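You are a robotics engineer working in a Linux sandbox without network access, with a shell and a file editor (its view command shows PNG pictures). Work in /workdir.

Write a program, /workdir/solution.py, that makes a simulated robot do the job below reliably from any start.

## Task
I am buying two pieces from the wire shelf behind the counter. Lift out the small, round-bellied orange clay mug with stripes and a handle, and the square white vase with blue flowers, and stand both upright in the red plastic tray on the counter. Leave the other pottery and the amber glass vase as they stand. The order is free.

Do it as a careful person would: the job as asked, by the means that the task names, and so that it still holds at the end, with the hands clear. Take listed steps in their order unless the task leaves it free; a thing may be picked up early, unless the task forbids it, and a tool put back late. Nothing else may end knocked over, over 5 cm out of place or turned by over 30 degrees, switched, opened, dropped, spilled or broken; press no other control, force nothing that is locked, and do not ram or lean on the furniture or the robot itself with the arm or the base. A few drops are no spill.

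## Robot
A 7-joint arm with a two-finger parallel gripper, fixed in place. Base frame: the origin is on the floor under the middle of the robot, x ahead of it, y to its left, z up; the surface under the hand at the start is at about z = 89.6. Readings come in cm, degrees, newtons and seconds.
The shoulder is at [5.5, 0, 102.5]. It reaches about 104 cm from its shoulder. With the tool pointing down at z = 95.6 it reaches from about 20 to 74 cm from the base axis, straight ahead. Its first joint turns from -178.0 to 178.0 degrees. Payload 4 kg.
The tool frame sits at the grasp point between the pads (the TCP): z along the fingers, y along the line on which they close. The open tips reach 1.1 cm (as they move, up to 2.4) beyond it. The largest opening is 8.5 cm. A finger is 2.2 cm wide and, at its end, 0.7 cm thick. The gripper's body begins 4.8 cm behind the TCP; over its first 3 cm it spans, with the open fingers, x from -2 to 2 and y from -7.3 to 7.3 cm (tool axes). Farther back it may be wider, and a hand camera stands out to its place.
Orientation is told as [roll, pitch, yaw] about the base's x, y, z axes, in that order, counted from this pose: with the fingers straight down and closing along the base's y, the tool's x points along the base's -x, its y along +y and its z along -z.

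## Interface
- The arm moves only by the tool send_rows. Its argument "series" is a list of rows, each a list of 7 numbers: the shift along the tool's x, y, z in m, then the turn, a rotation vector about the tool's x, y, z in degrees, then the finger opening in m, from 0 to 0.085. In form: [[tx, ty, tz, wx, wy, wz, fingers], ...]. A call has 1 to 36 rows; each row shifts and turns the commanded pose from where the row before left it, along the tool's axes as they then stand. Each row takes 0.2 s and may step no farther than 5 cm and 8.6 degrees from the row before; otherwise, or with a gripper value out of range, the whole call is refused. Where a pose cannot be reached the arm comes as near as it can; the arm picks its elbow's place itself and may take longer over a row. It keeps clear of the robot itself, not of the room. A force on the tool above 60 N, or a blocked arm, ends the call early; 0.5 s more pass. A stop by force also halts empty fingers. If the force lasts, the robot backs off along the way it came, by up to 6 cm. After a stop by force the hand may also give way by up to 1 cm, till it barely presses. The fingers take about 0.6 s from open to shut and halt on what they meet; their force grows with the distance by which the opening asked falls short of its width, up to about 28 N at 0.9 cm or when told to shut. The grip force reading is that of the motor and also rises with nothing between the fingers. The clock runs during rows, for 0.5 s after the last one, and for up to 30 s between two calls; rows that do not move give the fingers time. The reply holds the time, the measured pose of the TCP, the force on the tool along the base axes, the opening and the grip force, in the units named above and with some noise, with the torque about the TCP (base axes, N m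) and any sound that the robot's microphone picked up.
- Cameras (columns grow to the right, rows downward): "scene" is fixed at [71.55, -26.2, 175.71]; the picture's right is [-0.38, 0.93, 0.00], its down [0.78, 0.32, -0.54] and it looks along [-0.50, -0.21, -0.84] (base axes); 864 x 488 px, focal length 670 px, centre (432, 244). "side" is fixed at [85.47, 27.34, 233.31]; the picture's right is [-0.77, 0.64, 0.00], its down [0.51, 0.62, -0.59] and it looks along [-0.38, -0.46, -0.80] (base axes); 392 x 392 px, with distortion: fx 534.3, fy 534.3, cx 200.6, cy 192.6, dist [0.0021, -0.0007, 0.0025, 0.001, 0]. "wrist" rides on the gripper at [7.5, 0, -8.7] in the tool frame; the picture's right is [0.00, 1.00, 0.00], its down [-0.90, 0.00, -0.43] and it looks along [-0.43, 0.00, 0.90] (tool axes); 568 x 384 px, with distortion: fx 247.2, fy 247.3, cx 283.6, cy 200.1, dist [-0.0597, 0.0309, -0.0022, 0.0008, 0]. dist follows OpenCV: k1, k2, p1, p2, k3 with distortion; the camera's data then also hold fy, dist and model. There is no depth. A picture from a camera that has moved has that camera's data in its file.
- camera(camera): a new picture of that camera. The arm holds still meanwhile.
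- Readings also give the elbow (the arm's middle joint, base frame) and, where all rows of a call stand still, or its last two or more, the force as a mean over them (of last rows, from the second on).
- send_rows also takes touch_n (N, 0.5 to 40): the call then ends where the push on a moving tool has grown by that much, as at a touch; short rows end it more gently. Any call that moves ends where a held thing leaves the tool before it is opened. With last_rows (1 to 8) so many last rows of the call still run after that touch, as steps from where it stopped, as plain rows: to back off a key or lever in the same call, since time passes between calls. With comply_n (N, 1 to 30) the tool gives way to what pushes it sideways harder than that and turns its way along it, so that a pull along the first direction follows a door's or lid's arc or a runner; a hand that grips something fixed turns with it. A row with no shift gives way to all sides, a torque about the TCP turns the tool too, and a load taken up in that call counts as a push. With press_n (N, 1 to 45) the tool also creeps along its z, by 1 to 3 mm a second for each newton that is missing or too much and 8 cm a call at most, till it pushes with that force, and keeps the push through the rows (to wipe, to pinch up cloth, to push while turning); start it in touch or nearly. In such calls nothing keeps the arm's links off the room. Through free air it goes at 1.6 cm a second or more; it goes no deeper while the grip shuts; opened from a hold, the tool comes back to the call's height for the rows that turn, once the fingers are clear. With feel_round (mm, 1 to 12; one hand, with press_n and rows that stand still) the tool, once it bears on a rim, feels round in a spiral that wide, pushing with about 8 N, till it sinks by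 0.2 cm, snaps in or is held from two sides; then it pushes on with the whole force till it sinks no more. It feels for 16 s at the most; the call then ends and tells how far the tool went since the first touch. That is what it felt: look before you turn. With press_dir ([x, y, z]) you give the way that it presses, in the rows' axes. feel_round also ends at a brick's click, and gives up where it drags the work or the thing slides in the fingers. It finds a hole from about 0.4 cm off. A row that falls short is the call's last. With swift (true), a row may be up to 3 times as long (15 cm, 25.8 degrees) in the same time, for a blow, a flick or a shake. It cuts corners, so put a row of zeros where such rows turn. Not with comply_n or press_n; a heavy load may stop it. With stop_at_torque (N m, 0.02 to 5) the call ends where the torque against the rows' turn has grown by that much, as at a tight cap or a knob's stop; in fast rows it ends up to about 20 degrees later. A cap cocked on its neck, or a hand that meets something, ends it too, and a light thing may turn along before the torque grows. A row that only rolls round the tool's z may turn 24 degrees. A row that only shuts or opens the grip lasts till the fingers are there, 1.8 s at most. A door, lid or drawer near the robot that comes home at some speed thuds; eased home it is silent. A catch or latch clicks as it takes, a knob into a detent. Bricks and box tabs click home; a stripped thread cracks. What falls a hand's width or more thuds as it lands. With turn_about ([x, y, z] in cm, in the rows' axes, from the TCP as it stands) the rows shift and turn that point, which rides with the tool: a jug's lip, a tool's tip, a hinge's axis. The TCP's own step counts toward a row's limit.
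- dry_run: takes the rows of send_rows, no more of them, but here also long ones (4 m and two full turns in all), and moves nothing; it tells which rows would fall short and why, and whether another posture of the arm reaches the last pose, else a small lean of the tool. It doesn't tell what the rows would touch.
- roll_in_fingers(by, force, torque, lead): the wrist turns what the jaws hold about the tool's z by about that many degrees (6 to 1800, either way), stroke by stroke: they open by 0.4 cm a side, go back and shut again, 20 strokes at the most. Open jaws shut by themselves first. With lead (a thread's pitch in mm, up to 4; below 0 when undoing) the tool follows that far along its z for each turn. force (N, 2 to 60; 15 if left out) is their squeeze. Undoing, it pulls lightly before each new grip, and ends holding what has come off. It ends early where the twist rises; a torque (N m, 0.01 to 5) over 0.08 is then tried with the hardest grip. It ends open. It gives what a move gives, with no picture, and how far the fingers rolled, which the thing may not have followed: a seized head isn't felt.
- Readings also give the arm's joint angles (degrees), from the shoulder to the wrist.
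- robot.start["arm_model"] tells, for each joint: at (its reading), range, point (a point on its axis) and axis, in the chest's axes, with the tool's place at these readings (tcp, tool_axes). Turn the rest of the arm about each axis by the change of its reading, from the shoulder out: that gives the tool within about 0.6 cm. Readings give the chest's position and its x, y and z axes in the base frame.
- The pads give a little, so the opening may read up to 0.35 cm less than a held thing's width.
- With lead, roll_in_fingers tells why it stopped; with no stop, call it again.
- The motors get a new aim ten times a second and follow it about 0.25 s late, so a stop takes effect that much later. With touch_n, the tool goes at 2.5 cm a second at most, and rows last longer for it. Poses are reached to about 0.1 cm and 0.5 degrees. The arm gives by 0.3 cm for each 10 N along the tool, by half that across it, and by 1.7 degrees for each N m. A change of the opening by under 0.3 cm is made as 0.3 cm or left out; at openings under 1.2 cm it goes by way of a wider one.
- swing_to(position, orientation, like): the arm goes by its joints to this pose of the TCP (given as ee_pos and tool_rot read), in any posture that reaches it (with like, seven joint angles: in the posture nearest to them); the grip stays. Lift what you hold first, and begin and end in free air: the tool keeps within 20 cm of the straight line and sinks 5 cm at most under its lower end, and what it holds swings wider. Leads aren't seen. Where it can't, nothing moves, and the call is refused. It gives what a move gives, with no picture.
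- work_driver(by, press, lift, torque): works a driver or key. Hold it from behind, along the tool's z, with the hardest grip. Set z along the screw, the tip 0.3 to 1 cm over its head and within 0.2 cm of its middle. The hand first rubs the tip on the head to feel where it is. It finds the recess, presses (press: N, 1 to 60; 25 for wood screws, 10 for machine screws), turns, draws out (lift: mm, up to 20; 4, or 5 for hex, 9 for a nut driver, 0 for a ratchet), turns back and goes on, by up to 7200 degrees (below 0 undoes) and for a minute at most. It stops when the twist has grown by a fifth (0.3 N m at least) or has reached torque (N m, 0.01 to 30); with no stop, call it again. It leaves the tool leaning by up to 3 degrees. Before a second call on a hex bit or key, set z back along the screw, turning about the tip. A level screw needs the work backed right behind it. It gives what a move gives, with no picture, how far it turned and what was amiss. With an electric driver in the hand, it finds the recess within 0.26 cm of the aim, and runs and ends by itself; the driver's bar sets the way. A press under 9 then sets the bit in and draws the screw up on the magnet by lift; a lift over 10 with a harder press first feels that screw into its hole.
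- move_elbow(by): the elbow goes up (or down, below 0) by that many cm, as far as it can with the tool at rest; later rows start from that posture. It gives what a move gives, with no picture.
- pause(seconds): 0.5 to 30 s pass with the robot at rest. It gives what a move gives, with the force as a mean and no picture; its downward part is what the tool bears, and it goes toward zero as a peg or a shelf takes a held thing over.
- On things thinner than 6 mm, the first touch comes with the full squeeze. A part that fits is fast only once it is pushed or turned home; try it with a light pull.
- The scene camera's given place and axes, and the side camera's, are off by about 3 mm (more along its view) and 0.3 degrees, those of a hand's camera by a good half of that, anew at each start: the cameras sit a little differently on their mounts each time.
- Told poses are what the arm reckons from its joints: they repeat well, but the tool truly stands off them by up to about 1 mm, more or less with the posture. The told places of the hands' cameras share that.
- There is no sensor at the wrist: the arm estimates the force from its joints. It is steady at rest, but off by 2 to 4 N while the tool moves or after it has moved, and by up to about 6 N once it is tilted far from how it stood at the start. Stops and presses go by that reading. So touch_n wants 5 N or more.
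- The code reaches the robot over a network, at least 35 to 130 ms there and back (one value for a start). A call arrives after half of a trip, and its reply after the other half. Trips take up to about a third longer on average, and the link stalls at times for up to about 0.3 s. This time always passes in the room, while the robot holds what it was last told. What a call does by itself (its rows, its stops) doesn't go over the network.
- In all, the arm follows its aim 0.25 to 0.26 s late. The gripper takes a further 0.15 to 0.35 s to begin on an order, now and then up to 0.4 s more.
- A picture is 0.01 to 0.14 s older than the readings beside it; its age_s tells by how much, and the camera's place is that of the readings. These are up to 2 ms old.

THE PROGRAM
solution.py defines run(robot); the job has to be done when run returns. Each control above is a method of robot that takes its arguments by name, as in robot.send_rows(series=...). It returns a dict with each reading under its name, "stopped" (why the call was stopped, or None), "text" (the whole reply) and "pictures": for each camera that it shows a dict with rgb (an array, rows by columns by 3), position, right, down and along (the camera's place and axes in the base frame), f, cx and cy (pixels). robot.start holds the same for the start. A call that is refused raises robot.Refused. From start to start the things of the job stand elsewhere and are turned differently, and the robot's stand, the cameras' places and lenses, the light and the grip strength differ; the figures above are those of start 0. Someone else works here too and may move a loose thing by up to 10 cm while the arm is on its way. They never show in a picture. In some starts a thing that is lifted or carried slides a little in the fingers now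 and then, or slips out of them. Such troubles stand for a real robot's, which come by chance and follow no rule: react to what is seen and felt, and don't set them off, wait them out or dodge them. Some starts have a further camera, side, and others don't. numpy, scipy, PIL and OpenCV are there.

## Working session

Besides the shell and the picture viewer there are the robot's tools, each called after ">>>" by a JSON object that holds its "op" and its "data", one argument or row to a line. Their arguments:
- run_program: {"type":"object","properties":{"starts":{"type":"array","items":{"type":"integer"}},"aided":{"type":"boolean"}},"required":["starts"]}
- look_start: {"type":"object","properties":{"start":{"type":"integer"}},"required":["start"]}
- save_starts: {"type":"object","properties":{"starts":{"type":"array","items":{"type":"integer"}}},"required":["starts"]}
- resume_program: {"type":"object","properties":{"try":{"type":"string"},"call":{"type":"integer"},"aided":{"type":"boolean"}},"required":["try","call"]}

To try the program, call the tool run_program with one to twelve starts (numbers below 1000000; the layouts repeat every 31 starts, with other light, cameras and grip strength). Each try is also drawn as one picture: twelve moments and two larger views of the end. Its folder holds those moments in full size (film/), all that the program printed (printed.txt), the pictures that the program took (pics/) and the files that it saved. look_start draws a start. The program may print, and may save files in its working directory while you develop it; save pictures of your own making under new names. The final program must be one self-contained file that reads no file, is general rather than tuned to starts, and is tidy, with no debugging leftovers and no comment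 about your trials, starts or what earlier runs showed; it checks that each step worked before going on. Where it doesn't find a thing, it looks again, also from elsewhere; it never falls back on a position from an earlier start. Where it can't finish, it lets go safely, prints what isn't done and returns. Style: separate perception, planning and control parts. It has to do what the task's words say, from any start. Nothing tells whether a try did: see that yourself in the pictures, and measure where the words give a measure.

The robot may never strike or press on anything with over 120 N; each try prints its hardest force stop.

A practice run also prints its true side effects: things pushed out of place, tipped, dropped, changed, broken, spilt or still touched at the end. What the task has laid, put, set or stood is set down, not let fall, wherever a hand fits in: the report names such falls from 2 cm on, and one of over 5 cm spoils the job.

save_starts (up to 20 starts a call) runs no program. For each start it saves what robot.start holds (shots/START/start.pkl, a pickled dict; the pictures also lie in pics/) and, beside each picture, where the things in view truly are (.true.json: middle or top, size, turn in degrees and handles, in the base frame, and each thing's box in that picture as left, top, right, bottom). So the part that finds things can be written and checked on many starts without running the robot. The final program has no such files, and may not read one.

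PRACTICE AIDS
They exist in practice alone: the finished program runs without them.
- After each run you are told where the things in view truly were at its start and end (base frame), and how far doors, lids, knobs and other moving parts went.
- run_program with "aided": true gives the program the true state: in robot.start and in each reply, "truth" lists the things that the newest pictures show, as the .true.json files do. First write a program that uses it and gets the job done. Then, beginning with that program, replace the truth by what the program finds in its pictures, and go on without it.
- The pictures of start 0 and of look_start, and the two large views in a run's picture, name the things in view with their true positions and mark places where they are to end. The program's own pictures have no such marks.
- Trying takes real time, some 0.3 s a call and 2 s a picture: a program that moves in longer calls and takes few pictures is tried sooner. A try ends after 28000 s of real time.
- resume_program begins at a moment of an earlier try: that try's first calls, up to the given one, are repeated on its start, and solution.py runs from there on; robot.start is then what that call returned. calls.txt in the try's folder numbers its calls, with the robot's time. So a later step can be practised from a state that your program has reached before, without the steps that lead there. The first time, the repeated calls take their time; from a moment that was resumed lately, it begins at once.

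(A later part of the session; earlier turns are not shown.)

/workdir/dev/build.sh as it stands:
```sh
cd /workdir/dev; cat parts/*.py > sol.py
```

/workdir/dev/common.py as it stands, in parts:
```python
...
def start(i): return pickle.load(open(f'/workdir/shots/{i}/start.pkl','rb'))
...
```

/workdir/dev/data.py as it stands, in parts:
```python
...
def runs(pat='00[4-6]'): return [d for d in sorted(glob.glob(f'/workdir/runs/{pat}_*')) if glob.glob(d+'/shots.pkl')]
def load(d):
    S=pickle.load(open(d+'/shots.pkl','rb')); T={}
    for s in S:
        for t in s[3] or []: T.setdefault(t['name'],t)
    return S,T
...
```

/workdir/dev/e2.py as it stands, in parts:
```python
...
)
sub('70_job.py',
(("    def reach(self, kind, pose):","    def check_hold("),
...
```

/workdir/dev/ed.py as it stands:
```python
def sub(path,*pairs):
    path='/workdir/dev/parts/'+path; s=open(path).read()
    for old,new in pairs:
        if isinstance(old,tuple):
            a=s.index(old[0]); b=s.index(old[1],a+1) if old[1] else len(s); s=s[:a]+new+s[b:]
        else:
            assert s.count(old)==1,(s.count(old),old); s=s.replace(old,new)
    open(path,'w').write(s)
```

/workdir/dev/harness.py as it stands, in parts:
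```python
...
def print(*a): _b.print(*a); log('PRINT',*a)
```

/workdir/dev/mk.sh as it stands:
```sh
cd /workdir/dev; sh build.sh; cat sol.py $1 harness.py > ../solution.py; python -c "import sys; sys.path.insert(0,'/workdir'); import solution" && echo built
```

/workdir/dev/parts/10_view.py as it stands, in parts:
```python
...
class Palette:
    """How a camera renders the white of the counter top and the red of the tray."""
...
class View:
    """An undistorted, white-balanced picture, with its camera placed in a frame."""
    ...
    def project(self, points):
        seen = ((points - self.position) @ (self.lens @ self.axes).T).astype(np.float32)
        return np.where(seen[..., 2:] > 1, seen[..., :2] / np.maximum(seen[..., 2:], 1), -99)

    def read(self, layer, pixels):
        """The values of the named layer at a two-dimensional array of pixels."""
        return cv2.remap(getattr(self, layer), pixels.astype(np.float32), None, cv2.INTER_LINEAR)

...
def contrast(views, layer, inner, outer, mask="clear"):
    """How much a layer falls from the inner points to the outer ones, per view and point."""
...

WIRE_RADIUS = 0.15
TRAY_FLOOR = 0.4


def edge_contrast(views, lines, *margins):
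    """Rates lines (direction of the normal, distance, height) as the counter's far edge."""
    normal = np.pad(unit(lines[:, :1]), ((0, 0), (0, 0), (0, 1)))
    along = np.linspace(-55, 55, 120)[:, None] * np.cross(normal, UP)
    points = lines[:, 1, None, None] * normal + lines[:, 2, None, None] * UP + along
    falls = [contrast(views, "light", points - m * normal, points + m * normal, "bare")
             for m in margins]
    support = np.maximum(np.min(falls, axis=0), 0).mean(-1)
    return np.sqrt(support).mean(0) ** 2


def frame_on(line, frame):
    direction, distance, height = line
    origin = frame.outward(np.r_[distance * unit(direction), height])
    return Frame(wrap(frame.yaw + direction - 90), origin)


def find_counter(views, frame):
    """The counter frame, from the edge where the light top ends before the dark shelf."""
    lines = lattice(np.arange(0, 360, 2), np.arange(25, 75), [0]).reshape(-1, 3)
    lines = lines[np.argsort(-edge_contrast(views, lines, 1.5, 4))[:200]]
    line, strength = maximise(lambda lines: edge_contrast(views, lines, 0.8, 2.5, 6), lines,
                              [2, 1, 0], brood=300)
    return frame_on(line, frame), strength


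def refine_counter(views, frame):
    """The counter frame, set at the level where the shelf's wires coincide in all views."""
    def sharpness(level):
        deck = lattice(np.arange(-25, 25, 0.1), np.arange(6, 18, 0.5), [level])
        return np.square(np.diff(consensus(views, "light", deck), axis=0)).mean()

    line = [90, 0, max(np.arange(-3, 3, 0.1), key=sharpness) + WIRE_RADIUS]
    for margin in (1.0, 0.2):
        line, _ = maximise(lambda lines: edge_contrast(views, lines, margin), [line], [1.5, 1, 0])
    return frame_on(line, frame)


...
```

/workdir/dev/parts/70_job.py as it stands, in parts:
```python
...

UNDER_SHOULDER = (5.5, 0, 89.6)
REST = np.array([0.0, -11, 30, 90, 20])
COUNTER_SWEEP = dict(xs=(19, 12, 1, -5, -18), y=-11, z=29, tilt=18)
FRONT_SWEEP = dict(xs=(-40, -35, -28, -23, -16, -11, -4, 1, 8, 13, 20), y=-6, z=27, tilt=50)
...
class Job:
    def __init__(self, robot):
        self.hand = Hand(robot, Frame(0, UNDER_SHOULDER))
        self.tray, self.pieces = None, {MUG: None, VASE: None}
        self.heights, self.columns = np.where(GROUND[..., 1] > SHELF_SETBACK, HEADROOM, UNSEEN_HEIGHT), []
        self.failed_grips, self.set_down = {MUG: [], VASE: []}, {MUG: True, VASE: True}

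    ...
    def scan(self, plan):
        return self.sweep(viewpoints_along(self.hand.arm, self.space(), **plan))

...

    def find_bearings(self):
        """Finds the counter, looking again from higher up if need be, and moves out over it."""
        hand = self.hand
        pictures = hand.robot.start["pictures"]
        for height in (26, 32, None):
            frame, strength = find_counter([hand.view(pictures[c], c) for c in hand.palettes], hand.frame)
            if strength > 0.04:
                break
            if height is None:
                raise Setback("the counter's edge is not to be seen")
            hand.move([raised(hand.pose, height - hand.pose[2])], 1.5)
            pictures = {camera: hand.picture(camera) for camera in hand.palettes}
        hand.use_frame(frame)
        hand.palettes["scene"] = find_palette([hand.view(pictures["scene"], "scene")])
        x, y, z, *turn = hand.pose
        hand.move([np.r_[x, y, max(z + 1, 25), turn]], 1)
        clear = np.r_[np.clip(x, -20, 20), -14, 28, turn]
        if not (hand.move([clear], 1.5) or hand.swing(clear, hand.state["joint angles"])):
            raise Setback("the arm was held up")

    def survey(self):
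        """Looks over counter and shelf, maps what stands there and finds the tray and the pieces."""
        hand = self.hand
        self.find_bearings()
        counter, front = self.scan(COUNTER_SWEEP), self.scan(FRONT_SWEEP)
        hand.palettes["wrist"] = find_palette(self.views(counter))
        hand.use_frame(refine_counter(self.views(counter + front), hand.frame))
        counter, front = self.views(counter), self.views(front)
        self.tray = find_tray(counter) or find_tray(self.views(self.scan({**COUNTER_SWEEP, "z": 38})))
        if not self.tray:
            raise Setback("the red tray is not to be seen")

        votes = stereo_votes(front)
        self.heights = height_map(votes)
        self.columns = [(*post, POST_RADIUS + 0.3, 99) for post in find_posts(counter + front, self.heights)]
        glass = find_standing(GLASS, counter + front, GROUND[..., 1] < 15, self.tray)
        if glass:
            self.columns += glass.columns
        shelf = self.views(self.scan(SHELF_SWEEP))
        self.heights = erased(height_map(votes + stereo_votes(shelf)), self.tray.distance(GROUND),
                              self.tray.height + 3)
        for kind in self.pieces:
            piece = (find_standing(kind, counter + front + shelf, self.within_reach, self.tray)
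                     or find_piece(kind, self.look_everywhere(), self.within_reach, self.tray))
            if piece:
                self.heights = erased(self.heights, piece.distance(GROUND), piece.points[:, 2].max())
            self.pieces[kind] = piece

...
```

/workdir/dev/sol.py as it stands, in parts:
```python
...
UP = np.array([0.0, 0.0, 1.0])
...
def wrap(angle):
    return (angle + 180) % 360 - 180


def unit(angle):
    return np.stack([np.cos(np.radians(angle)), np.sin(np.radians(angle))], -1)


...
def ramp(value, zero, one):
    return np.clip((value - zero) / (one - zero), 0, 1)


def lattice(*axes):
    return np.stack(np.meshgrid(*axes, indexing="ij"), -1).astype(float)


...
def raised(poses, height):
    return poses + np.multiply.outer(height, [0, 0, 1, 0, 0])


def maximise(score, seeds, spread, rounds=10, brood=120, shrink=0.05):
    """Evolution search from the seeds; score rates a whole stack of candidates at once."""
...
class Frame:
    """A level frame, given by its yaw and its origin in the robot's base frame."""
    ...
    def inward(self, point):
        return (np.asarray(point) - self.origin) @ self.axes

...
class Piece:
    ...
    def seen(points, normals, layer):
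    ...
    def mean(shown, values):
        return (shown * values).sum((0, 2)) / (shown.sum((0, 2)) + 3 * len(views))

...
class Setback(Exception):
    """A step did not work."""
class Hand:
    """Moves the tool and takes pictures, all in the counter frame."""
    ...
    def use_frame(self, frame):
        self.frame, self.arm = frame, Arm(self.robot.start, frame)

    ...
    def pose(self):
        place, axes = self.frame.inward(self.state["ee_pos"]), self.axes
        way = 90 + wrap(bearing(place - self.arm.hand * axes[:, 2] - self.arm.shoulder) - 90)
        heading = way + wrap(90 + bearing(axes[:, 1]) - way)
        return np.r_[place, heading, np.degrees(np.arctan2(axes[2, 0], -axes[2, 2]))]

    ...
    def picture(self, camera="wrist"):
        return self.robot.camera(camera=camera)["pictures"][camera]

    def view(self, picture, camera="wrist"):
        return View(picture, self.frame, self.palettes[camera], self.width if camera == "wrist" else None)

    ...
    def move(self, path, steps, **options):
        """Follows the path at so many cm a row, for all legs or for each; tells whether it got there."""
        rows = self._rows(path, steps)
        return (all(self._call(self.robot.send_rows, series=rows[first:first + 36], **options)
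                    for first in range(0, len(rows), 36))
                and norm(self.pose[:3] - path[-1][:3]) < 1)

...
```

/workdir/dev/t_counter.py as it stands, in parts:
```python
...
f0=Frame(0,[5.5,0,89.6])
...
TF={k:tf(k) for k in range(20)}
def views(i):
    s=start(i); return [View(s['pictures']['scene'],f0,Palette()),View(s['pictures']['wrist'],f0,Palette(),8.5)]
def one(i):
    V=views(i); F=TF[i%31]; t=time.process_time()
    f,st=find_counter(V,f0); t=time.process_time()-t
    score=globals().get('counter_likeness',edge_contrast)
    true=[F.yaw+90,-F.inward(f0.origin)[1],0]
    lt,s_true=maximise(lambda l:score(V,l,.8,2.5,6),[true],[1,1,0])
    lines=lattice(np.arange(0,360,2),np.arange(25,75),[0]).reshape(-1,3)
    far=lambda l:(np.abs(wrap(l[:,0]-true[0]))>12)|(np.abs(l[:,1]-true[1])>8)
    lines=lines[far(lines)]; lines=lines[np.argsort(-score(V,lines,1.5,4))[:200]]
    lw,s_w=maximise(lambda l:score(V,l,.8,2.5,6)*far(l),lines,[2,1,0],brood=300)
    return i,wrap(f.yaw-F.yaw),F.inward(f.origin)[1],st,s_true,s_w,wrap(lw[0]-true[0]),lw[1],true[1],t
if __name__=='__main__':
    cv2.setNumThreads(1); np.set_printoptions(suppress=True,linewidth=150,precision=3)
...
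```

View /workdir/dev/v/a.png

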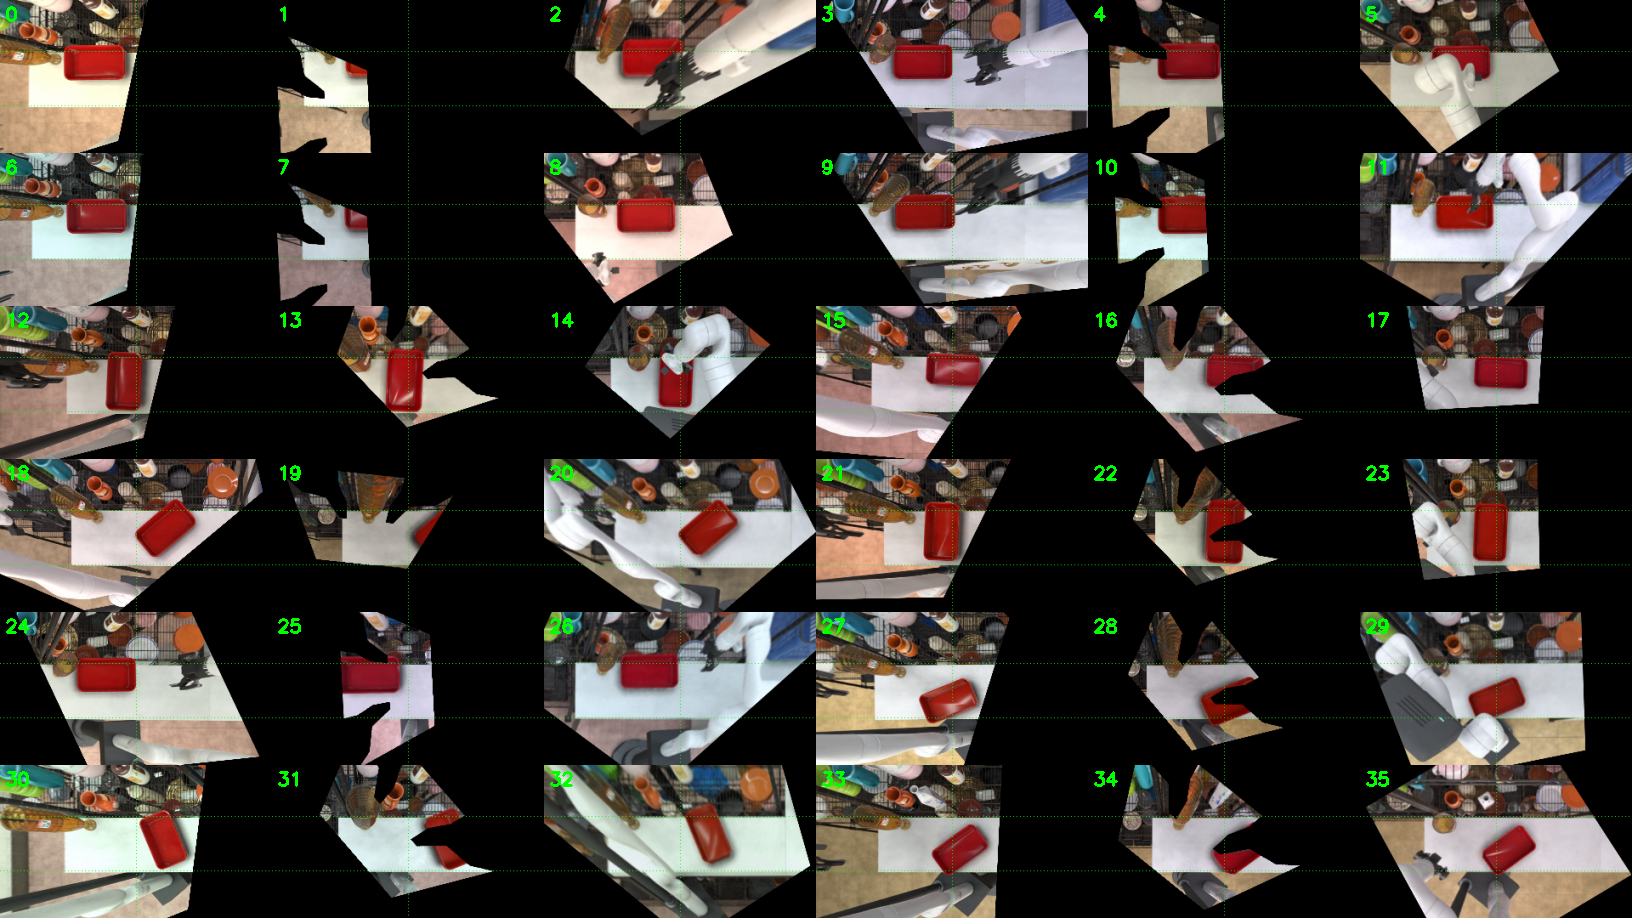

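```bash
cd /workdir/dev && cat > e4.py <<'EOF'
from ed import sub
sub('10_view.py',
("WIRE_RADIUS = 0.15\n","COUNTER_DEPTH = 32.0\nWIRE_RADIUS = 0.15\n"),
(("def edge_contrast(","def frame_on("),
'''def beside(lines, offset, reach=55, count=120):
    """Points at an offset from each line; a line is (direction of its normal, distance, height)."""
    normal = np.pad(unit(lines[:, :1]), ((0, 0), (0, 0), (0, 1)))
    along = np.linspace(-reach, reach, count)[:, None] * np.cross(normal, UP)
    return (lines[:, 1, None, None] + offset) * normal + lines[:, 2, None, None] * UP + along


def edge_contrast(views, lines, margin):
    """Rates lines as the counter's far edge, by how the light ends there in all views."""
    falls = contrast(views, "light", beside(lines, -margin), beside(lines, margin), "bare")
    return np.sqrt(np.maximum(falls, 0).mean(-1)).mean(0) ** 2


def counter_likeness(views, lines, *margins):
    """Rates lines as the far edge of a light strip, as deep as the counter, that lies before a dark shelf."""
    def edge(offset, outward):
        falls = [contrast(views, "light", *(beside(lines, offset + side * m, 70, 100) for side in (-outward, outward)),
                          "bare") for m in margins]
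        return ramp(np.min(falls, axis=0), 0.03, 0.12).mean((0, 2))

    def lightness(offsets):
        points = np.concatenate([beside(lines, offset, 38, 20) for offset in offsets], 1)
        pixels = [view.project(points) for view in views]
        bare, light = (np.hstack([view.read(layer, at) for view, at in zip(views, pixels)])
                       for layer in ("bare", "light"))
        return (bare * (light - 0.4)).sum(1) / (bare.sum(1) + 10)

    step = lightness(-np.linspace(3, COUNTER_DEPTH - 3, 5)) - lightness(np.linspace(3, 20, 4))
    return (edge(0, 1) + edge(-COUNTER_DEPTH, -1)) * step


'''),
(("def find_counter(","def refine_counter("),
'''def find_counter(views, frame):
    """The counter frame, roughly, and how clearly the counter is seen."""
    lines = lattice(np.arange(0, 360, 3), np.arange(30, 75, 2), [0]).reshape(-1, 3)
    lines = lines[np.argsort(-counter_likeness(views, lines, 2.5, 5))[:100]]
    line, strength = maximise(lambda lines: counter_likeness(views, lines, 1, 2.5, 5), lines, [2, 1, 0])
    return frame_on(line, frame), strength


'''))
EOF
python e4.py; sh mk.sh; sed -i 's/,.8,2.5,6)/,1,2.5,5)/g; s/lines,1.5,4))\[:200\]/lines,2.5,5))[:100]/; s/np.arange(0,360,2),np.arange(25,75)/np.arange(0,360,3),np.arange(30,75,2)/; s/,brood=300//' t_counter.py; OMP_NUM_THREADS=1 OPENBLAS_NUM_THREADS=1 python t_counter.py
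```

```text
built
141 id dyaw dy strength true wrong wdir wdist dist t
[[385.     16.016  -1.049   0.106   0.083   0.106  16.028  42.74   42.121   0.404]
 [  8.      1.339  -0.579   0.247   0.246   0.218  12.791  43.464  42.88    0.492]
 [324.      0.805  -0.199   0.189   0.189   0.152  15.478  46.127  45.046   0.488]
 [ 72.     -0.246  -1.043   0.171   0.171   0.135  12.502  46.873  45.611   0.477]
 [ 13.     -0.389  -0.331   0.128   0.128   0.097  17.923  44.594  42.121   0.477]
 [388.      8.629  -1.355   0.212   0.206   0.154  12.003  44.951  43.687   0.408]
 [ 46.      0.219  -0.054   0.21    0.211   0.156  12.194  45.491  43.196   0.494]
 [418.      1.595  -0.291   0.219   0.218   0.159  13.792  44.676  43.196   0.447]
 [  2.     -0.038  -0.888   0.357   0.357   0.241  12.052  43.344  43.588   0.485]
 [ 15.     -0.874  -0.685   0.167   0.166   0.109  12.744  46.152  43.196   0.477]]
min [   0.      -1.297   -1.595    0.106    0.083    0.048 -179.717   28.988   42.121    0.398]
max [422.     16.016   0.532   0.476   0.476   0.241  32.396  59.963  49.951   0.53 ]
med [319.      0.126  -0.652   0.267   0.266   0.101  12.378  46.873  45.611   0.477]
```

```bash
cd /workdir/dev && cat > t_c3.py <<'EOF'
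from t_counter import *
import sol
def make(far,near,sq,pen,m0):
    def cl(views, lines, *margins):
        if margins[0]==1: margins=(m0,)+margins[1:]
        def edge(offset, outward, top):
            falls = [contrast(views, "light", *(beside(lines, offset + side * m, 70, 100) for side in (-outward, outward)), "bare") for m in margins]
            e=np.clip(np.min(falls,axis=0)/top,-pen,1).mean(2)
            return e
        def lightness(offsets):
            points = np.concatenate([beside(lines, offset, 38, 20) for offset in offsets], 1)
            pixels = [view.project(points) for view in views]
            bare, light = (np.hstack([view.read(layer, at) for view, at in zip(views, pixels)]) for layer in ("bare", "light"))
            return (bare * (light - 0.4)).sum(1) / (bare.sum(1) + 10)
        step = lightness(-np.linspace(3, COUNTER_DEPTH - 3, 5)) - lightness(np.linspace(3, 20, 4))
        a,b=edge(0,1,far).clip(0),edge(-COUNTER_DEPTH,-1,near).clip(0)
        e=(a+b).mean(0) if sq==0 else np.sqrt(a+b).mean(0)**2 if sq==1 else (np.sqrt(a)+np.sqrt(b)).mean(0)**2
        return e*step
    return cl
VAR=eval(sys.argv[1])
hard=[385,8,324,72,13,388,46,418,2,15,372,341,310,403,93,78,329,323,326,0,31,62,44,354,416,39,45,47]
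import t_counter
def job(a):
    sol.counter_likeness=t_counter.counter_likeness=make(*a)
    R=np.array([one(i) for i in hard]); r=R[:,4]/R[:,5]
    return a,'worst yaw %.1f dy %.1f'%(abs(R[:,1]).max(),abs(R[:,2]).max()),np.sort(r)[:4].round(2),R[np.argsort(r)[:3],0],'min st %.3f'%R[:,3].min()
if __name__=='__main__':
    cv2.setNumThreads(1)
    with Pool(2) as P:
        for r in P.map(job,VAR): print(*r)
EOF
export OMP_NUM_THREADS=1 OPENBLAS_NUM_THREADS=1; python t_c3.py "[(f,n,s,p,m) for f,n in ((.5,.2),(.3,.3)) for s in (0,2) for p in (0,1) for m in (1,.6)]"
```

```text
(0.5, 0.2, 0, 0, 1) worst yaw 15.3 dy 1.5 [0.73 1.18 1.2  1.29] [385.   8.  13.] min st 0.084
(0.5, 0.2, 0, 0, 0.6) worst yaw 15.2 dy 1.3 [0.72 1.3  1.36 1.4 ] [385.   8.  13.] min st 0.078
(0.5, 0.2, 0, 1, 1) worst yaw 15.3 dy 1.5 [0.63 1.29 1.44 1.5 ] [385.  13. 324.] min st 0.068
(0.5, 0.2, 0, 1, 0.6) worst yaw 15.4 dy 1.4 [0.53 1.37 1.58 1.62] [385.  13. 324.] min st 0.059
(0.5, 0.2, 2, 0, 1) worst yaw 11.2 dy 3.8 [0.94 1.3  1.34 1.43] [385.   8.  72.] min st 0.128
(0.5, 0.2, 2, 0, 0.6) worst yaw 15.1 dy 1.3 [1.18 1.51 1.52 1.68] [385.   2.   8.] min st 0.085
(0.5, 0.2, 2, 1, 1) worst yaw 16.2 dy 1.4 [1.51 1.81 1.83 1.96] [385.  72.   8.] min st 0.048
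(0.5, 0.2, 2, 1, 0.6) worst yaw 15.5 dy 1.4 [1.37 2.36 2.7  2.93] [385.   2. 324.] min st 0.039
(0.3, 0.3, 0, 0, 1) worst yaw 16.2 dy 1.5 [0.71 1.15 1.23 1.27] [385.   8.  46.] min st 0.085
(0.3, 0.3, 0, 0, 0.6) worst yaw 16.3 dy 1.5 [0.68 1.2  1.34 1.39] [385.   8.   2.] min st 0.080
(0.3, 0.3, 0, 1, 1) worst yaw 16.3 dy 1.5 [0.59 1.46 1.49 1.49] [385. 324.   8.] min st 0.067
(0.3, 0.3, 0, 1, 0.6) worst yaw 16.2 dy 1.5 [0.44 1.57 1.58 1.62] [385.  46.   8.] min st 0.065
(0.3, 0.3, 2, 0, 1) worst yaw 11.1 dy 3.8 [0.93 1.22 1.32 1.35] [385.   8.  72.] min st 0.135
(0.3, 0.3, 2, 0, 0.6) worst yaw 11.1 dy 3.9 [1.03 1.35 1.41 1.59] [385.   8.   2.] min st 0.102
(0.3, 0.3, 2, 1, 1) worst yaw 16.3 dy 1.4 [1.3  1.74 1.88 1.91] [385.   8.  72.] min st 0.054
(0.3, 0.3, 2, 1, 0.6) worst yaw 16.2 dy 1.4 [1.   2.16 2.58 2.59] [385.   2.  46.] min st 0.043
```

```bash
cd /workdir/dev && cat > e5.py <<'EOF'
from ed import sub
sub('10_view.py',
(("    def edge(offset, outward):","    def lightness("),
'''    def edge(offset, outward, full):
        falls = [contrast(views, "light", beside(lines, offset - outward * margin, 70, 100),
                          beside(lines, offset + outward * margin, 70, 100), "bare") for margin in margins]
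        return np.sqrt(np.clip(np.min(falls, axis=0) / full, -1, 1).mean(-1).clip(0)).mean(0)

'''),
("    return (edge(0, 1) + edge(-COUNTER_DEPTH, -1)) * step","    return (edge(0, 1, 0.5) + edge(-COUNTER_DEPTH, -1, 0.2)) ** 2 * step"),
(("    lines = lattice(np.arange(0, 360, 3)","    return frame_on(line, frame), strength"),
'''    lines = lattice(np.arange(0, 360, 2), np.arange(30, 75), [0]).reshape(-1, 3)
    lines = lines[np.argsort(-counter_likeness(views, lines, 2.5))[:500]]
    line, strength = maximise(lambda lines: counter_likeness(views, lines, 1, 2.5, 5), lines, [2, 1, 0])
'''))
EOF
python e5.py; sh mk.sh; export OMP_NUM_THREADS=1 OPENBLAS_NUM_THREADS=1; sed -i 's/lines,2.5,5))\[:100\]/lines,2.5))[:500]/; s/np.arange(0,360,3),np.arange(30,75,2)/np.arange(0,360,2),np.arange(30,75)/' t_counter.py;  python t_counter.py; cat > t_c4.py <<'EOF'
from t_counter import *
import re
def two(d):
    i=int(d.split('start')[1]); S,T=load(d); F=TF[i%31]
    W=[s for s in S if 'survey/scan' in s[4]][:5]
    if len(W)<3: return None
    V=[View(s[1],f0,Palette(),8.5) for s in W]
    f,st=find_counter(V,f0); true=[F.yaw+90,-F.inward(f0.origin)[1],0]
    lines=lattice(np.arange(0,360,2),np.arange(30,75),[0]).reshape(-1,3)
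    far=lambda l:(np.abs(wrap(l[:,0]-true[0]))>8)|(np.abs(l[:,1]-true[1])>5)
    lines=lines[far(lines)]; w=counter_likeness(V,lines,1,2.5,5).max()
    return i,wrap(f.yaw-F.yaw),F.inward(f.origin)[1],st,w,st/w
if __name__=='__main__':
    cv2.setNumThreads(1); np.set_printoptions(suppress=True,linewidth=150,precision=3)
    D={d.split('start')[1]:d for d in runs('01[5-9]')+runs('02?')}
    with Pool(2) as P: R=np.array([r for r in P.map(two,D.values()) if r])
    print(len(R),R.min(0),R.max(0))
EOF
python t_c4.py
```

```text
built
141 id dyaw dy strength true wrong wdir wdist dist t
[[385.      1.67   -0.835   0.075   0.075   0.05   15.345  42.816  42.121   0.712]
 [ 72.      0.042  -0.066   0.177   0.177   0.098  12.757  46.353  45.611   0.741]
 [  8.      1.192  -0.768   0.373   0.373   0.203  12.207  42.723  42.88    0.718]
 [422.      0.619  -0.86    0.064   0.064   0.034  13.823  47.765  49.951   0.76 ]
 [324.      0.528  -0.376   0.27    0.27    0.138  15.989  46.224  45.046   0.727]
 [388.     -0.493  -0.64    0.291   0.292   0.142  12.108  45.338  43.687   0.72 ]
 [  2.     -0.012  -0.856   0.568   0.568   0.269  12.     43.559  43.588   0.72 ]
 [ 13.      0.571   0.308   0.135   0.135   0.054  17.83   44.726  42.121   0.74 ]
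 [418.      1.603  -0.409   0.336   0.333   0.129  12.004  43.069  43.196   0.767]
 [  7.      0.189  -0.185   0.154   0.154   0.059  22.285  43.915  46.536   0.751]]
min [   0.      -1.38    -2.386    0.064    0.064    0.009 -178.568   29.422   42.121    0.686]
max [422.      2.624   0.517   0.777   0.777   0.269  90.936  73.286  49.951   0.815]
med [319.      0.014  -0.551   0.373   0.373   0.041  12.207  43.855  45.611   0.728]
24 [33.    -0.571 -1.114  0.25   0.022  4.413] [77.     1.032 -0.19   0.545  0.091 20.683]
```

```bash
cd /workdir/dev && cat > e6.py <<'EOF'
from ed import sub
sub('70_job.py',
("UNDER_SHOULDER = (5.5, 0, 89.6)\n","UNDER_SHOULDER = Frame(0, (5.5, 0, 89.6))\n"),
("Hand(robot, Frame(0, UNDER_SHOULDER))","Hand(robot, UNDER_SHOULDER)"),
(("    def find_bearings(self):","        hand.palettes[\"scene\"] = find_palette"),
'''    def locate_counter(self, shots):
        """Sets the frame by pairs of a picture and its camera's name; tells whether they show the counter."""
        hand, former = self.hand, self.hand.frame
        hand.use_frame(UNDER_SHOULDER)
        frame, strength = find_counter([hand.view(*shot) for shot in shots], hand.frame)
        hand.use_frame(frame if strength > 0.05 else former)
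        return hand.frame is frame

    def find_bearings(self):
        """Finds the counter, looking again from higher up if need be, and moves out over it."""
        hand = self.hand
        pictures, heights = hand.robot.start["pictures"], [26, 32]
        while not self.locate_counter([(pictures[camera], camera) for camera in hand.palettes]):
            if not heights:
                raise Setback("the counter is not to be seen")
            hand.move([raised(hand.pose, heights.pop(0) - hand.pose[2])], 1.5)
            pictures = {camera: hand.picture(camera) for camera in hand.palettes}
'''),
("""        counter, front = self.scan(COUNTER_SWEEP), self.scan(FRONT_SWEEP)
""","""        counter = self.scan(COUNTER_SWEEP)
        self.locate_counter([(picture, "wrist") for picture in counter])
        front = self.scan(FRONT_SWEEP)
"""))
EOF
python e6.py; sh mk.sh; grep -h -B1 -A1 REFUSED ../runs/023*/log.txt | sed 's/mug\[.*//' | cut -c1-260 | head -20
```

```text
built
107 sweep/travel/swing/_call t 180.9 [-5.6,-22.8,22.5,157.5,0.5] F [-0.2,0.6,-0.8] w 8.53 0.1 q [64,-12,0,102,-1,90,54]   
108 sweep/travel/swing/_call REFUSED it found no way there; nothing moved
109 swing/move/<genexpr>/_call t 183.6 [-5.6,-20.9,31.9,156.9,-5.1] F [-0.5,1.4,-0.2] w 8.53 0.1 q [83,-6,12,80,5,109,48]   
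--
163 sweep/travel/swing/_call t 281.5 [-1.6,-9.1,19.9,34.2,36.3] F [-0.2,1.3,0.5] w 6.01 0.0 q [75,1,-9,106,38,76,-100]   
164 sweep/travel/swing/_call REFUSED it found no way there; nothing moved
165 swing/move/<genexpr>/_call t 284.1 [-9.1,-15.2,23.3,6.2,42.1] F [0.6,0.2,-0.3] w 6.01 0.0 q [87,14,-14,88,33,108,-133]   
--
90 sweep/travel/swing/_call t 150.4 [-3.3,-19.3,22.6,191.9,8.3] F [2.8,-0.4,-0.9] w 8.5 0.1 q [43,-7,-4,100,-8,90,104]   
91 sweep/travel/swing/_call REFUSED it found no way there; nothing moved
92 swing/move/<genexpr>/_call t 153.4 [-4.8,-18.0,31.9,180.9,-5.2] F [3.3,1.8,-2.1] w 8.5 0.0 q [72,-4,5,79,6,106,75]   
--
108 sweep/travel/swing/_call t 192.2 [2.0,-13.5,23.1,3.6,31.4] F [-0.3,-0.7,2.8] w 8.51 0.0 q [64,1,-10,99,29,93,-116]   
109 sweep/travel/swing/_call REFUSED it found no way there; nothing moved
110 swing/move/<genexpr>/_call t 194.1 [-6.3,-13.8,24.1,7.9,54.2] F [1.3,-0.4,-0.4] w 8.51 0.0 q [82,17,-20,96,41,111,-140]   
--
163 sweep/travel/swing/_call t 284.1 [-8.5,-2.5,17.8,5.1,46.4] F [1.1,3.9,0.4] w 6.03 0.1 q [81,33,2,73,38,98,-122]   
164 sweep/travel/swing/_call REFUSED it found no way there; nothing moved
165 swing/move/<genexpr>/_call t 286.7 [-15.8,-13.7,19.7,10.4,53.9] F [0.5,2.5,-0.6] w 6.03 0.1 q [96,30,-3,81,39,108,-135]   
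--
```

>>> {"op": "run_program", "data": {
  "starts": [78,385,422,372,329,388,315,348,381,420,355,387],
  "aided": true
}}

```text
start 78: the program ran to its end; ended at 417 s after 225 calls; force stops 0; side effects: none; picture: runs/029_start78/film.png
truly, at the start (base frame, cm): striped clay mug middle [19.7, 57.6, 93.4], turned -125.0 degrees; red tray top [30.5, 23.2, 89.6], turned -46.0 degrees; square flowered vase middle [46.7, 64.0, 97.7], turned -27.0 degrees; amber glass vase middle [8.9, 50.3, 98.2], turned -43.0 degrees; plastic serving tray middle [30.5, 23.2, 90.9], turned -46.0 degrees
truly, at the end (base frame, cm): striped clay mug middle [25.5, 27.7, 93.8], turned -100.0 degrees; red tray top [30.5, 23.2, 89.6], turned -46.0 degrees; square flowered vase middle [35.0, 18.8, 98.1], turned -37.0 degrees; plastic serving tray middle [30.5, 23.2, 90.9], turned -46.0 degrees; amber glass vase middle [8.9, 50.3, 98.2], turned -43.0 degrees; sugar bowl lid middle [50.2, 49.5, 99.2], turned -43.0 degrees; sugar bowl middle [50.2, 49.5, 93.7], turned -43.0 degrees
The flowered vase: it slipped out of the fingers. Looking again.
The flowered vase: it slipped out of the fingers. Looking again.
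The flowered vase: it slipped out of the fingers. Looking again.
The striped mug stands in the tray.
The flowered vase stands in the tray.

start 385: the program ran to its end; ended at 229 s after 131 calls; force stops 0; side effects: none; picture: runs/029_start385/film.png
truly, at the start (base frame, cm): striped clay mug middle [26.9, 52.9, 94.7], turned -53.0 degrees; red tray top [22.8, 23.3, 90.9], turned -136.0 degrees; square flowered vase middle [50.7, 58.1, 99.3], turned -28.0 degrees; amber glass vase middle [12.9, 44.5, 99.8], turned -44.0 degrees; plastic serving tray middle [22.8, 23.3, 92.3], turned -136.0 degrees; sugar bowl lid middle [54.2, 43.5, 100.0], turned -44.0 degrees; tureen lid middle [38.5, 67.6, 108.1], turned 2.0 degrees; sugar bowl middle [54.2, 43.5, 94.8], turned -44.0 degrees; flowered tureen middle [38.6, 67.6, 98.1], turned 1.0 degrees; small apple canister lid middle [28.8, 49.0, 75.3], turned -44.0 degrees
truly, at the end (base frame, cm): striped clay mug middle [16.7, 16.9, 95.1], turned -79.0 degrees; red tray top [22.8, 23.3, 90.9], turned -136.0 degrees; square flowered vase middle [28.8, 29.0, 99.8], turned -11.0 degrees; plastic serving tray middle [22.8, 23.3, 92.3], turned -136.0 degrees; amber glass vase middle [12.9, 44.5, 99.8], turned -44.0 degrees; sugar bowl lid middle [54.2, 43.5, 100.0], turned -44.0 degrees; sugar bowl middle [54.2, 43.5, 94.8], turned -44.0 degrees
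The striped mug stands in the tray.
The flowered vase stands in the tray.

start 422: the program ran to its end; ended at 336 s after 172 calls; force stops 0; side effects: none; picture: runs/029_start422/film.png
truly, at the start (base frame, cm): striped clay mug middle [62.2, 23.2, 94.0], turned -85.0 degrees; red tray top [44.7, -13.6, 90.2], turned -44.0 degrees; square flowered vase middle [91.3, -8.7, 98.5], turned -55.0 degrees; amber glass vase middle [48.1, 28.0, 99.0], turned -84.0 degrees; plastic serving tray middle [44.7, -13.6, 91.6], turned -44.0 degrees; sugar bowl lid middle [78.8, 0.5, 99.5], turned -84.0 degrees; sugar bowl middle [78.8, 0.5, 94.1], turned -84.0 degrees; small apple canister lid middle [63.1, 21.1, 75.2], turned -84.0 degrees; tureen lid middle [82.6, 28.9, 108.0], turned -39.0 degrees; flowered tureen middle [82.6, 28.8, 97.6], turned -39.0 degrees
truly, at the end (base frame, cm): striped clay mug middle [39.0, -8.6, 94.4], turned -92.0 degrees; red tray top [44.7, -13.6, 90.2], turned -44.0 degrees; square flowered vase middle [50.8, -19.3, 99.0], turned -34.0 degrees; amber glass vase middle [48.1, 28.0, 99.0], turned -84.0 degrees; plastic serving tray middle [44.7, -13.6, 91.6], turned -44.0 degrees; sugar bowl lid middle [78.8, 0.5, 99.5], turned -84.0 degrees; sugar bowl middle [78.8, 0.5, 94.1], turned -84.0 degrees
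The flowered vase: it slipped out of the fingers. Looking again.
The striped mug stands in the tray.
The flowered vase stands in the tray.

start 372: the program ran to its end; ended at 267 s after 148 calls; force stops 0; side effects: none; picture: runs/029_start372/film.png
truly, at the start (base frame, cm): striped clay mug middle [51.0, -58.7, 93.8], turned -8.0 degrees; red tray top [23.4, -42.0, 90.0], turned 178.0 degrees; square flowered vase middle [29.4, -80.8, 97.8], turned -167.0 degrees; amber glass vase middle [49.4, -46.0, 98.2], turned 177.0 degrees; plastic serving tray middle [23.4, -42.0, 91.4], turned 178.0 degrees
truly, at the end (base frame, cm): striped clay mug middle [16.0, -42.2, 94.2], turned -21.0 degrees; red tray top [23.4, -42.0, 90.0], turned 178.0 degrees; square flowered vase middle [31.6, -42.6, 98.2], turned -142.0 degrees; plastic serving tray middle [23.4, -42.0, 91.4], turned 178.0 degrees; sugar bowl lid middle [17.3, -71.9, 98.9], turned 177.0 degrees
truly, parts that move: shopping basket left handle turns from 90 (shut) to -12 (open) degrees: 90 at the start, 90 to 90 on the way, 90 at the end
The striped mug stands in the tray.
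The flowered vase stands in the tray.

start 329: the program ran to its end; ended at 285 s after 148 calls; force stops 0; side effects: none; picture: runs/029_start329/film.png
truly, at the start (base frame, cm): striped clay mug middle [62.2, 23.2, 94.0], turned -85.0 degrees; red tray top [44.7, -13.6, 90.2], turned -44.0 degrees; square flowered vase middle [91.3, -8.7, 98.5], turned -55.0 degrees; amber glass vase middle [48.1, 28.0, 99.0], turned -84.0 degrees; large mug middle [70.6, 48.5, 95.5], turned -134.0 degrees
truly, at the end (base frame, cm): striped clay mug middle [38.9, -9.1, 94.4], turned -90.0 degrees; red tray top [44.7, -13.6, 90.2], turned -44.0 degrees; square flowered vase middle [50.7, -19.5, 99.0], turned -34.0 degrees; amber glass vase middle [48.1, 28.0, 99.0], turned -84.0 degrees; plastic serving tray middle [44.7, -13.6, 91.6], turned -44.0 degrees; sugar bowl lid middle [78.8, 0.5, 99.5], turned -84.0 degrees; sugar bowl middle [78.8, 0.5, 94.1], turned -84.0 degrees
The striped mug stands in the tray.
The flowered vase stands in the tray.

start 388: the program ran to its end; ended at 5 s after 4 calls; force stops 0; side effects: none; picture: runs/029_start388/film.png
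truly, at the start (base frame, cm): striped clay mug middle [19.7, 57.6, 93.4], turned -125.0 degrees; red tray top [30.5, 23.2, 89.6], turned -46.0 degrees; square flowered vase middle [46.7, 64.0, 97.7], turned -27.0 degrees; amber glass vase middle [8.9, 50.3, 98.2], turned -43.0 degrees; plastic serving tray middle [30.5, 23.2, 90.9], turned -46.0 degrees; small apple canister lid middle [24.8, 54.9, 74.5], turned -43.0 degrees; sugar bowl lid middle [50.2, 49.5, 99.2], turned -43.0 degrees; tureen lid middle [34.4, 73.5, 107.8], turned 2.0 degrees
truly, at the end (base frame, cm): striped clay mug middle [19.7, 57.6, 93.4], turned -125.0 degrees; red tray top [30.5, 23.2, 89.6], turned -46.0 degrees; square flowered vase middle [46.7, 64.0, 97.7], turned -27.0 degrees; amber glass vase middle [8.9, 50.3, 98.2], turned -43.0 degrees; plastic serving tray middle [30.5, 23.2, 90.9], turned -46.0 degrees
Stopping: the arm was held up.
Not done: the striped mug is not seen standing in the tray.
Not done: the flowered vase is not seen standing in the tray.

start 315: the program ran to its end; ended at 315 s after 177 calls; force stops 0; side effects: none; picture: runs/029_start315/film.png
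truly, at the start (base frame, cm): striped clay mug middle [31.6, 46.5, 94.8], turned 50.0 degrees; red tray top [36.4, 4.9, 91.0], turned 119.0 degrees; square flowered vase middle [62.2, 50.5, 98.9], turned 25.0 degrees; plastic serving tray middle [36.4, 4.9, 92.3], turned 119.0 degrees; stacked side plate middle [77.2, 2.8, 93.1], turned -49.0 degrees; stacked side plate middle [77.2, 2.8, 92.4], turned -49.0 degrees; stacked side plate middle [77.2, 2.8, 91.7], turned -49.0 degrees; sugar bowl lid middle [56.2, 41.1, 100.5], turned -49.0 degrees; sugar bowl middle [56.2, 41.1, 95.0], turned -49.0 degrees; pottery vase middle [87.2, 15.7, 98.6], turned -49.0 degrees
truly, at the end (base frame, cm): striped clay mug middle [33.3, 11.6, 95.2], turned 104.0 degrees; red tray top [36.4, 4.9, 91.0], turned 119.0 degrees; square flowered vase middle [39.9, -1.3, 99.3], turned -64.0 degrees; plastic serving tray middle [36.4, 4.9, 92.3], turned 119.0 degrees; amber glass vase middle [15.3, 46.0, 99.4], turned -49.0 degrees; sugar bowl lid middle [56.2, 41.1, 100.5], turned -49.0 degrees; sugar bowl middle [56.2, 41.1, 95.0], turned -49.0 degrees
The striped mug: it slipped out of the fingers. Looking again.
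The striped mug stands in the tray.
The flowered vase stands in the tray.

start 348: the program ran to its end; ended at 253 s after 150 calls; force stops 0; side effects: none; picture: runs/029_start348/film.png
truly, at the start (base frame, cm): striped clay mug middle [30.4, 59.8, 93.9], turned -59.0 degrees; red tray top [22.7, 25.0, 90.0], turned -121.0 degrees; square flowered vase middle [72.4, 48.1, 98.1], turned -54.0 degrees; plastic serving tray middle [22.7, 25.0, 91.4], turned -121.0 degrees; amber glass vase middle [15.6, 53.0, 98.6], turned -50.0 degrees; sugar bowl lid middle [56.5, 47.4, 99.2], turned -50.0 degrees; sugar bowl middle [56.5, 47.4, 93.9], turned -50.0 degrees
truly, at the end (base frame, cm): striped clay mug middle [19.6, 18.6, 94.2], turned -43.0 degrees; red tray top [22.7, 25.0, 90.0], turned -121.0 degrees; square flowered vase middle [26.3, 31.2, 98.5], turned 14.0 degrees; plastic serving tray middle [22.7, 25.0, 91.4], turned -121.0 degrees; sugar bowl lid middle [56.5, 47.4, 99.2], turned -50.0 degrees; amber glass vase middle [15.6, 53.0, 98.6], turned -50.0 degrees; sugar bowl middle [56.5, 47.4, 93.9], turned -50.0 degrees
The striped mug stands in the tray.
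The flowered vase stands in the tray.

start 381: the program ran to its end; ended at 281 s after 153 calls; force stops 0; side effects: none; picture: runs/029_start381/film.png
truly, at the start (base frame, cm): striped clay mug middle [24.4, 61.9, 95.0], turned -49.0 degrees; red tray top [37.2, 15.1, 91.2], turned 124.0 degrees; square flowered vase middle [53.8, 66.6, 99.2], turned -38.0 degrees; amber glass vase middle [11.0, 52.6, 99.7], turned -40.0 degrees; plastic serving tray middle [37.2, 15.1, 92.4], turned 124.0 degrees; sugar bowl lid middle [52.3, 54.1, 100.6], turned -40.0 degrees
truly, at the end (base frame, cm): striped clay mug middle [34.1, 20.0, 95.4], turned -68.0 degrees; red tray top [37.2, 15.1, 91.2], turned 124.0 degrees; square flowered vase middle [40.9, 9.8, 99.6], turned -1.0 degrees; plastic serving tray middle [37.2, 15.1, 92.4], turned 124.0 degrees; amber glass vase middle [11.0, 52.6, 99.7], turned -40.0 degrees; sugar bowl lid middle [52.3, 54.1, 100.6], turned -40.0 degrees; sugar bowl middle [52.3, 54.1, 95.2], turned -40.0 degrees
The striped mug stands in the tray.
The flowered vase stands in the tray.

start 420: the program ran to its end; ended at 368 s after 202 calls; force stops 0; side effects: none; picture: runs/029_start420/film.png
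truly, at the start (base frame, cm): striped clay mug middle [42.0, 41.5, 93.8], turned -16.0 degrees; red tray top [43.2, 6.2, 90.0], turned 110.0 degrees; square flowered vase middle [70.7, 37.2, 97.9], turned -19.0 degrees; amber glass vase middle [20.2, 47.4, 98.3], turned -48.0 degrees; plastic serving tray middle [43.2, 6.2, 91.4], turned 110.0 degrees; sugar bowl lid middle [61.2, 43.4, 99.2], turned -48.0 degrees
truly, at the end (base frame, cm): striped clay mug middle [41.2, 12.9, 94.2], turned -55.0 degrees; red tray top [43.2, 6.2, 90.0], turned 110.0 degrees; square flowered vase middle [45.7, -0.4, 98.3], turned 26.0 degrees; amber glass vase middle [20.2, 47.4, 98.3], turned -48.0 degrees; plastic serving tray middle [43.2, 6.2, 91.4], turned 110.0 degrees; sugar bowl lid middle [61.2, 43.4, 99.2], turned -48.0 degrees; sugar bowl middle [61.2, 43.4, 93.9], turned -48.0 degrees
The striped mug: it slipped out of the fingers. Looking again.
The striped mug: it slipped out of the fingers. Looking again.
The striped mug stands in the tray.
The flowered vase stands in the tray.

start 355: the program ran to its end; ended at 499 s after 262 calls; force stops 0; side effects: none; picture: runs/029_start355/film.png
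truly, at the start (base frame, cm): striped clay mug middle [16.1, 60.9, 94.7], turned -38.0 degrees; red tray top [24.6, 26.5, 90.9], turned 33.0 degrees; square flowered vase middle [46.2, 65.2, 99.2], turned -24.0 degrees; plastic serving tray middle [24.6, 26.5, 92.2], turned 33.0 degrees; amber glass vase middle [9.5, 48.9, 99.7], turned -40.0 degrees; sugar bowl lid middle [50.7, 50.9, 100.2], turned -40.0 degrees; sugar bowl middle [50.7, 50.9, 94.9], turned -40.0 degrees
truly, at the end (base frame, cm): striped clay mug middle [19.5, 22.6, 95.1], turned -70.0 degrees; red tray top [24.6, 26.5, 90.9], turned 33.0 degrees; square flowered vase middle [30.3, 30.7, 99.6], turned 0.0 degrees; plastic serving tray middle [24.6, 26.5, 92.2], turned 33.0 degrees; amber glass vase middle [9.5, 48.9, 99.7], turned -40.0 degrees; sugar bowl lid middle [50.7, 50.9, 100.2], turned -40.0 degrees; sugar bowl middle [50.7, 50.9, 94.9], turned -40.0 degrees
The striped mug: it slipped out of the fingers. Looking again.
The flowered vase: it slipped out of the fingers. Looking again.
The striped mug stands in the tray.
The flowered vase stands in the tray.

start 387: the program ran to its end; ended at 315 s after 171 calls; force stops 0; side effects: none; picture: runs/029_start387/film.png
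truly, at the start (base frame, cm): striped clay mug middle [14.1, 61.3, 93.6], turned -133.0 degrees; red tray top [25.4, 20.2, 89.8], turned -83.0 degrees; square flowered vase middle [44.6, 65.0, 97.8], turned -27.0 degrees; amber glass vase middle [7.0, 50.7, 98.3], turned -43.0 degrees; plastic serving tray middle [25.4, 20.2, 91.1], turned -83.0 degrees
truly, at the end (base frame, cm): striped clay mug middle [26.8, 13.2, 94.0], turned -81.0 degrees; red tray top [25.4, 20.2, 89.8], turned -83.0 degrees; square flowered vase middle [24.6, 27.0, 98.2], turned -4.0 degrees; plastic serving tray middle [25.4, 20.2, 91.1], turned -83.0 degrees; amber glass vase middle [7.0, 50.7, 98.3], turned -43.0 degrees; sugar bowl lid middle [48.3, 50.6, 98.9], turned -43.0 degrees; stacked dinner plate middle [59.1, 32.7, 148.6], turned -43.0 degrees; sugar bowl middle [48.3, 50.6, 93.7], turned -43.0 degrees; stacked dinner plate middle [59.1, 32.7, 149.3], turned -43.0 degrees
The striped mug: it slipped out of the fingers. Looking again.
The striped mug stands in the tray.
The flowered vase stands in the tray.
```

```bash
cd /workdir && python dev/ev.py 024 | cut -c1-200
```

```text
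(no output)
```

```bash
cd /workdir && python dev/ev.py 029 | grep -v "^   grip[^<]*$" | cut -c1-200; cat runs/029_start388/log.txt | cut -c1-300; cat runs/029_start388/calls.txt | cut -c1-400; python - <<'EOF'
import pickle
s=pickle.load(open('/workdir/shots/388/start.pkl','rb'))
print({k:s[k] for k in ('ee_pos','tool_rot','joint angles','elbow')}); print(s['arm_model']['range'])
EOF
```

```text
029_start315 v.36 m.63 v1.14 
   grip [-17.69,7.74,7.59,85.0,5.0] 2.70 .60 .58 .52 <it slipped out of t> m.54 
029_start329 REFUSED18 v.41 m.67 v1.26 
029_start348 v.34 m.63 v1.24 
029_start355 v.32 m.59 v1.39 
   grip [-31.48,9.36,7.68,210.0,35.0] 0.11 .73 .70 .55 <it slipped out of t> m.60 
   grip [-9.42,31.11,17.46,140.0,45.0] 1.52 .77 .74 .68 <it slipped out of t> v1.41 
029_start372 v.30 m.54 v1.01 
029_start381 v.28 m.60 v1.16 
029_start385 v.32 m.43 v1.25 
029_start387 v.26 m.43 v1.27 
   grip [-34.79,9.12,7.6,45.0,-10.0] 0.98 .56 .60 .51 <it slipped out of t> m.53 
029_start388 STOP1 STOP2 REFUSED3 STOP4 <the arm was held up> <the striped mug is > <the flowered vase i>
029_start420 v.32 m.46 v1.19 
   grip [-6.59,7.6,7.42,60.0,10.0] 2.70 .60 .63 .58 <it slipped out of t> m.50 
   grip [-6.82,7.4,7.42,55.0,10.0] 2.70 .61 .64 .55 <it slipped out of t> m.51 
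029_start422 v.38 m.59 v1.21 
   grip [17.49,34.26,17.37,80.0,45.0] 2.70 .78 .71 .63 <it slipped out of t> v1.21 
029_start78 v.24 m.62 v1.24 
   grip [-14.31,31.23,16.88,150.0,45.0] 1.21 .69 .68 .65 <it slipped out of t> v1.23 
   grip [-14.04,28.14,16.88,155.0,45.0] 1.14 .66 .64 .64 <it slipped out of t> v1.23 
   grip [-14.1,28.1,16.88,155.0,45.0] 1.07 .64 .63 .61 <it slipped out of t> v1.24 
1 find_bearings/move/<genexpr>/_call t 3.0 [-22.2,-13.9,23.5,223.5,0.0] F [-0.8,-0.5,-1.5] w 8.51 0.1 q [73,8,-14,83,2,90,94] stopped in row 5: the arm was blocked (arm near the robot's body); the  mug[-29.3,8.5,3.8] y-81 t0 vase[-14.2,31.7,8.1] y16 t0
2 find_bearings/move/<genexpr>/_call t 3.9 [-22.1,-14.0,23.6,223.5,0.0] F [-1.4,0.8,0.0] w 8.51 0.2 q [73,7,-14,83,2,90,94] stopped in row 2: the arm was blocked (arm near the robot's body); the  mug[-29.3,8.5,3.8] y-81 t0 vase[-14.2,31.7,8.1] y16 t0
3 survey/find_bearings/swing/_call REFUSED it found no way there; nothing moved
4 swing/move/<genexpr>/_call t 4.8 [-22.1,-14.0,23.6,223.5,0.0] F [-0.5,0.4,1.9] w 8.51 0.1 q [72,7,-14,83,2,90,94] stopped in row 2: the arm was blocked (arm near the robot's body); the  mug[-29.3,8.5,3.8] y-81 t0 vase[-14.2,31.7,8.1] y16 t0
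PRINT Stopping: the arm was held up.
PRINT Not done: the striped mug is not seen standing in the tray.
PRINT Not done: the flowered vase is not seen standing in the tray.
1 3.0 s send_rows
2 3.9 s send_rows
3 4.8 s send_rows
{'ee_pos': [9.46, 36.4, 109.76], 'tool_rot': [0.0, 0.0, 0.0], 'joint angles': [84.1, 7.3, -0.3, 89.2, 0.0, 83.6, 95.6], 'elbow': [7.1, 5.2, 144.23]}
[[-175.0, 175.0], [-126.0, 126.0], [-175.0, 175.0], [2.0, 145.0], [-175.0, 175.0], [-117.0, 117.0], [-175.0, 175.0]]
```

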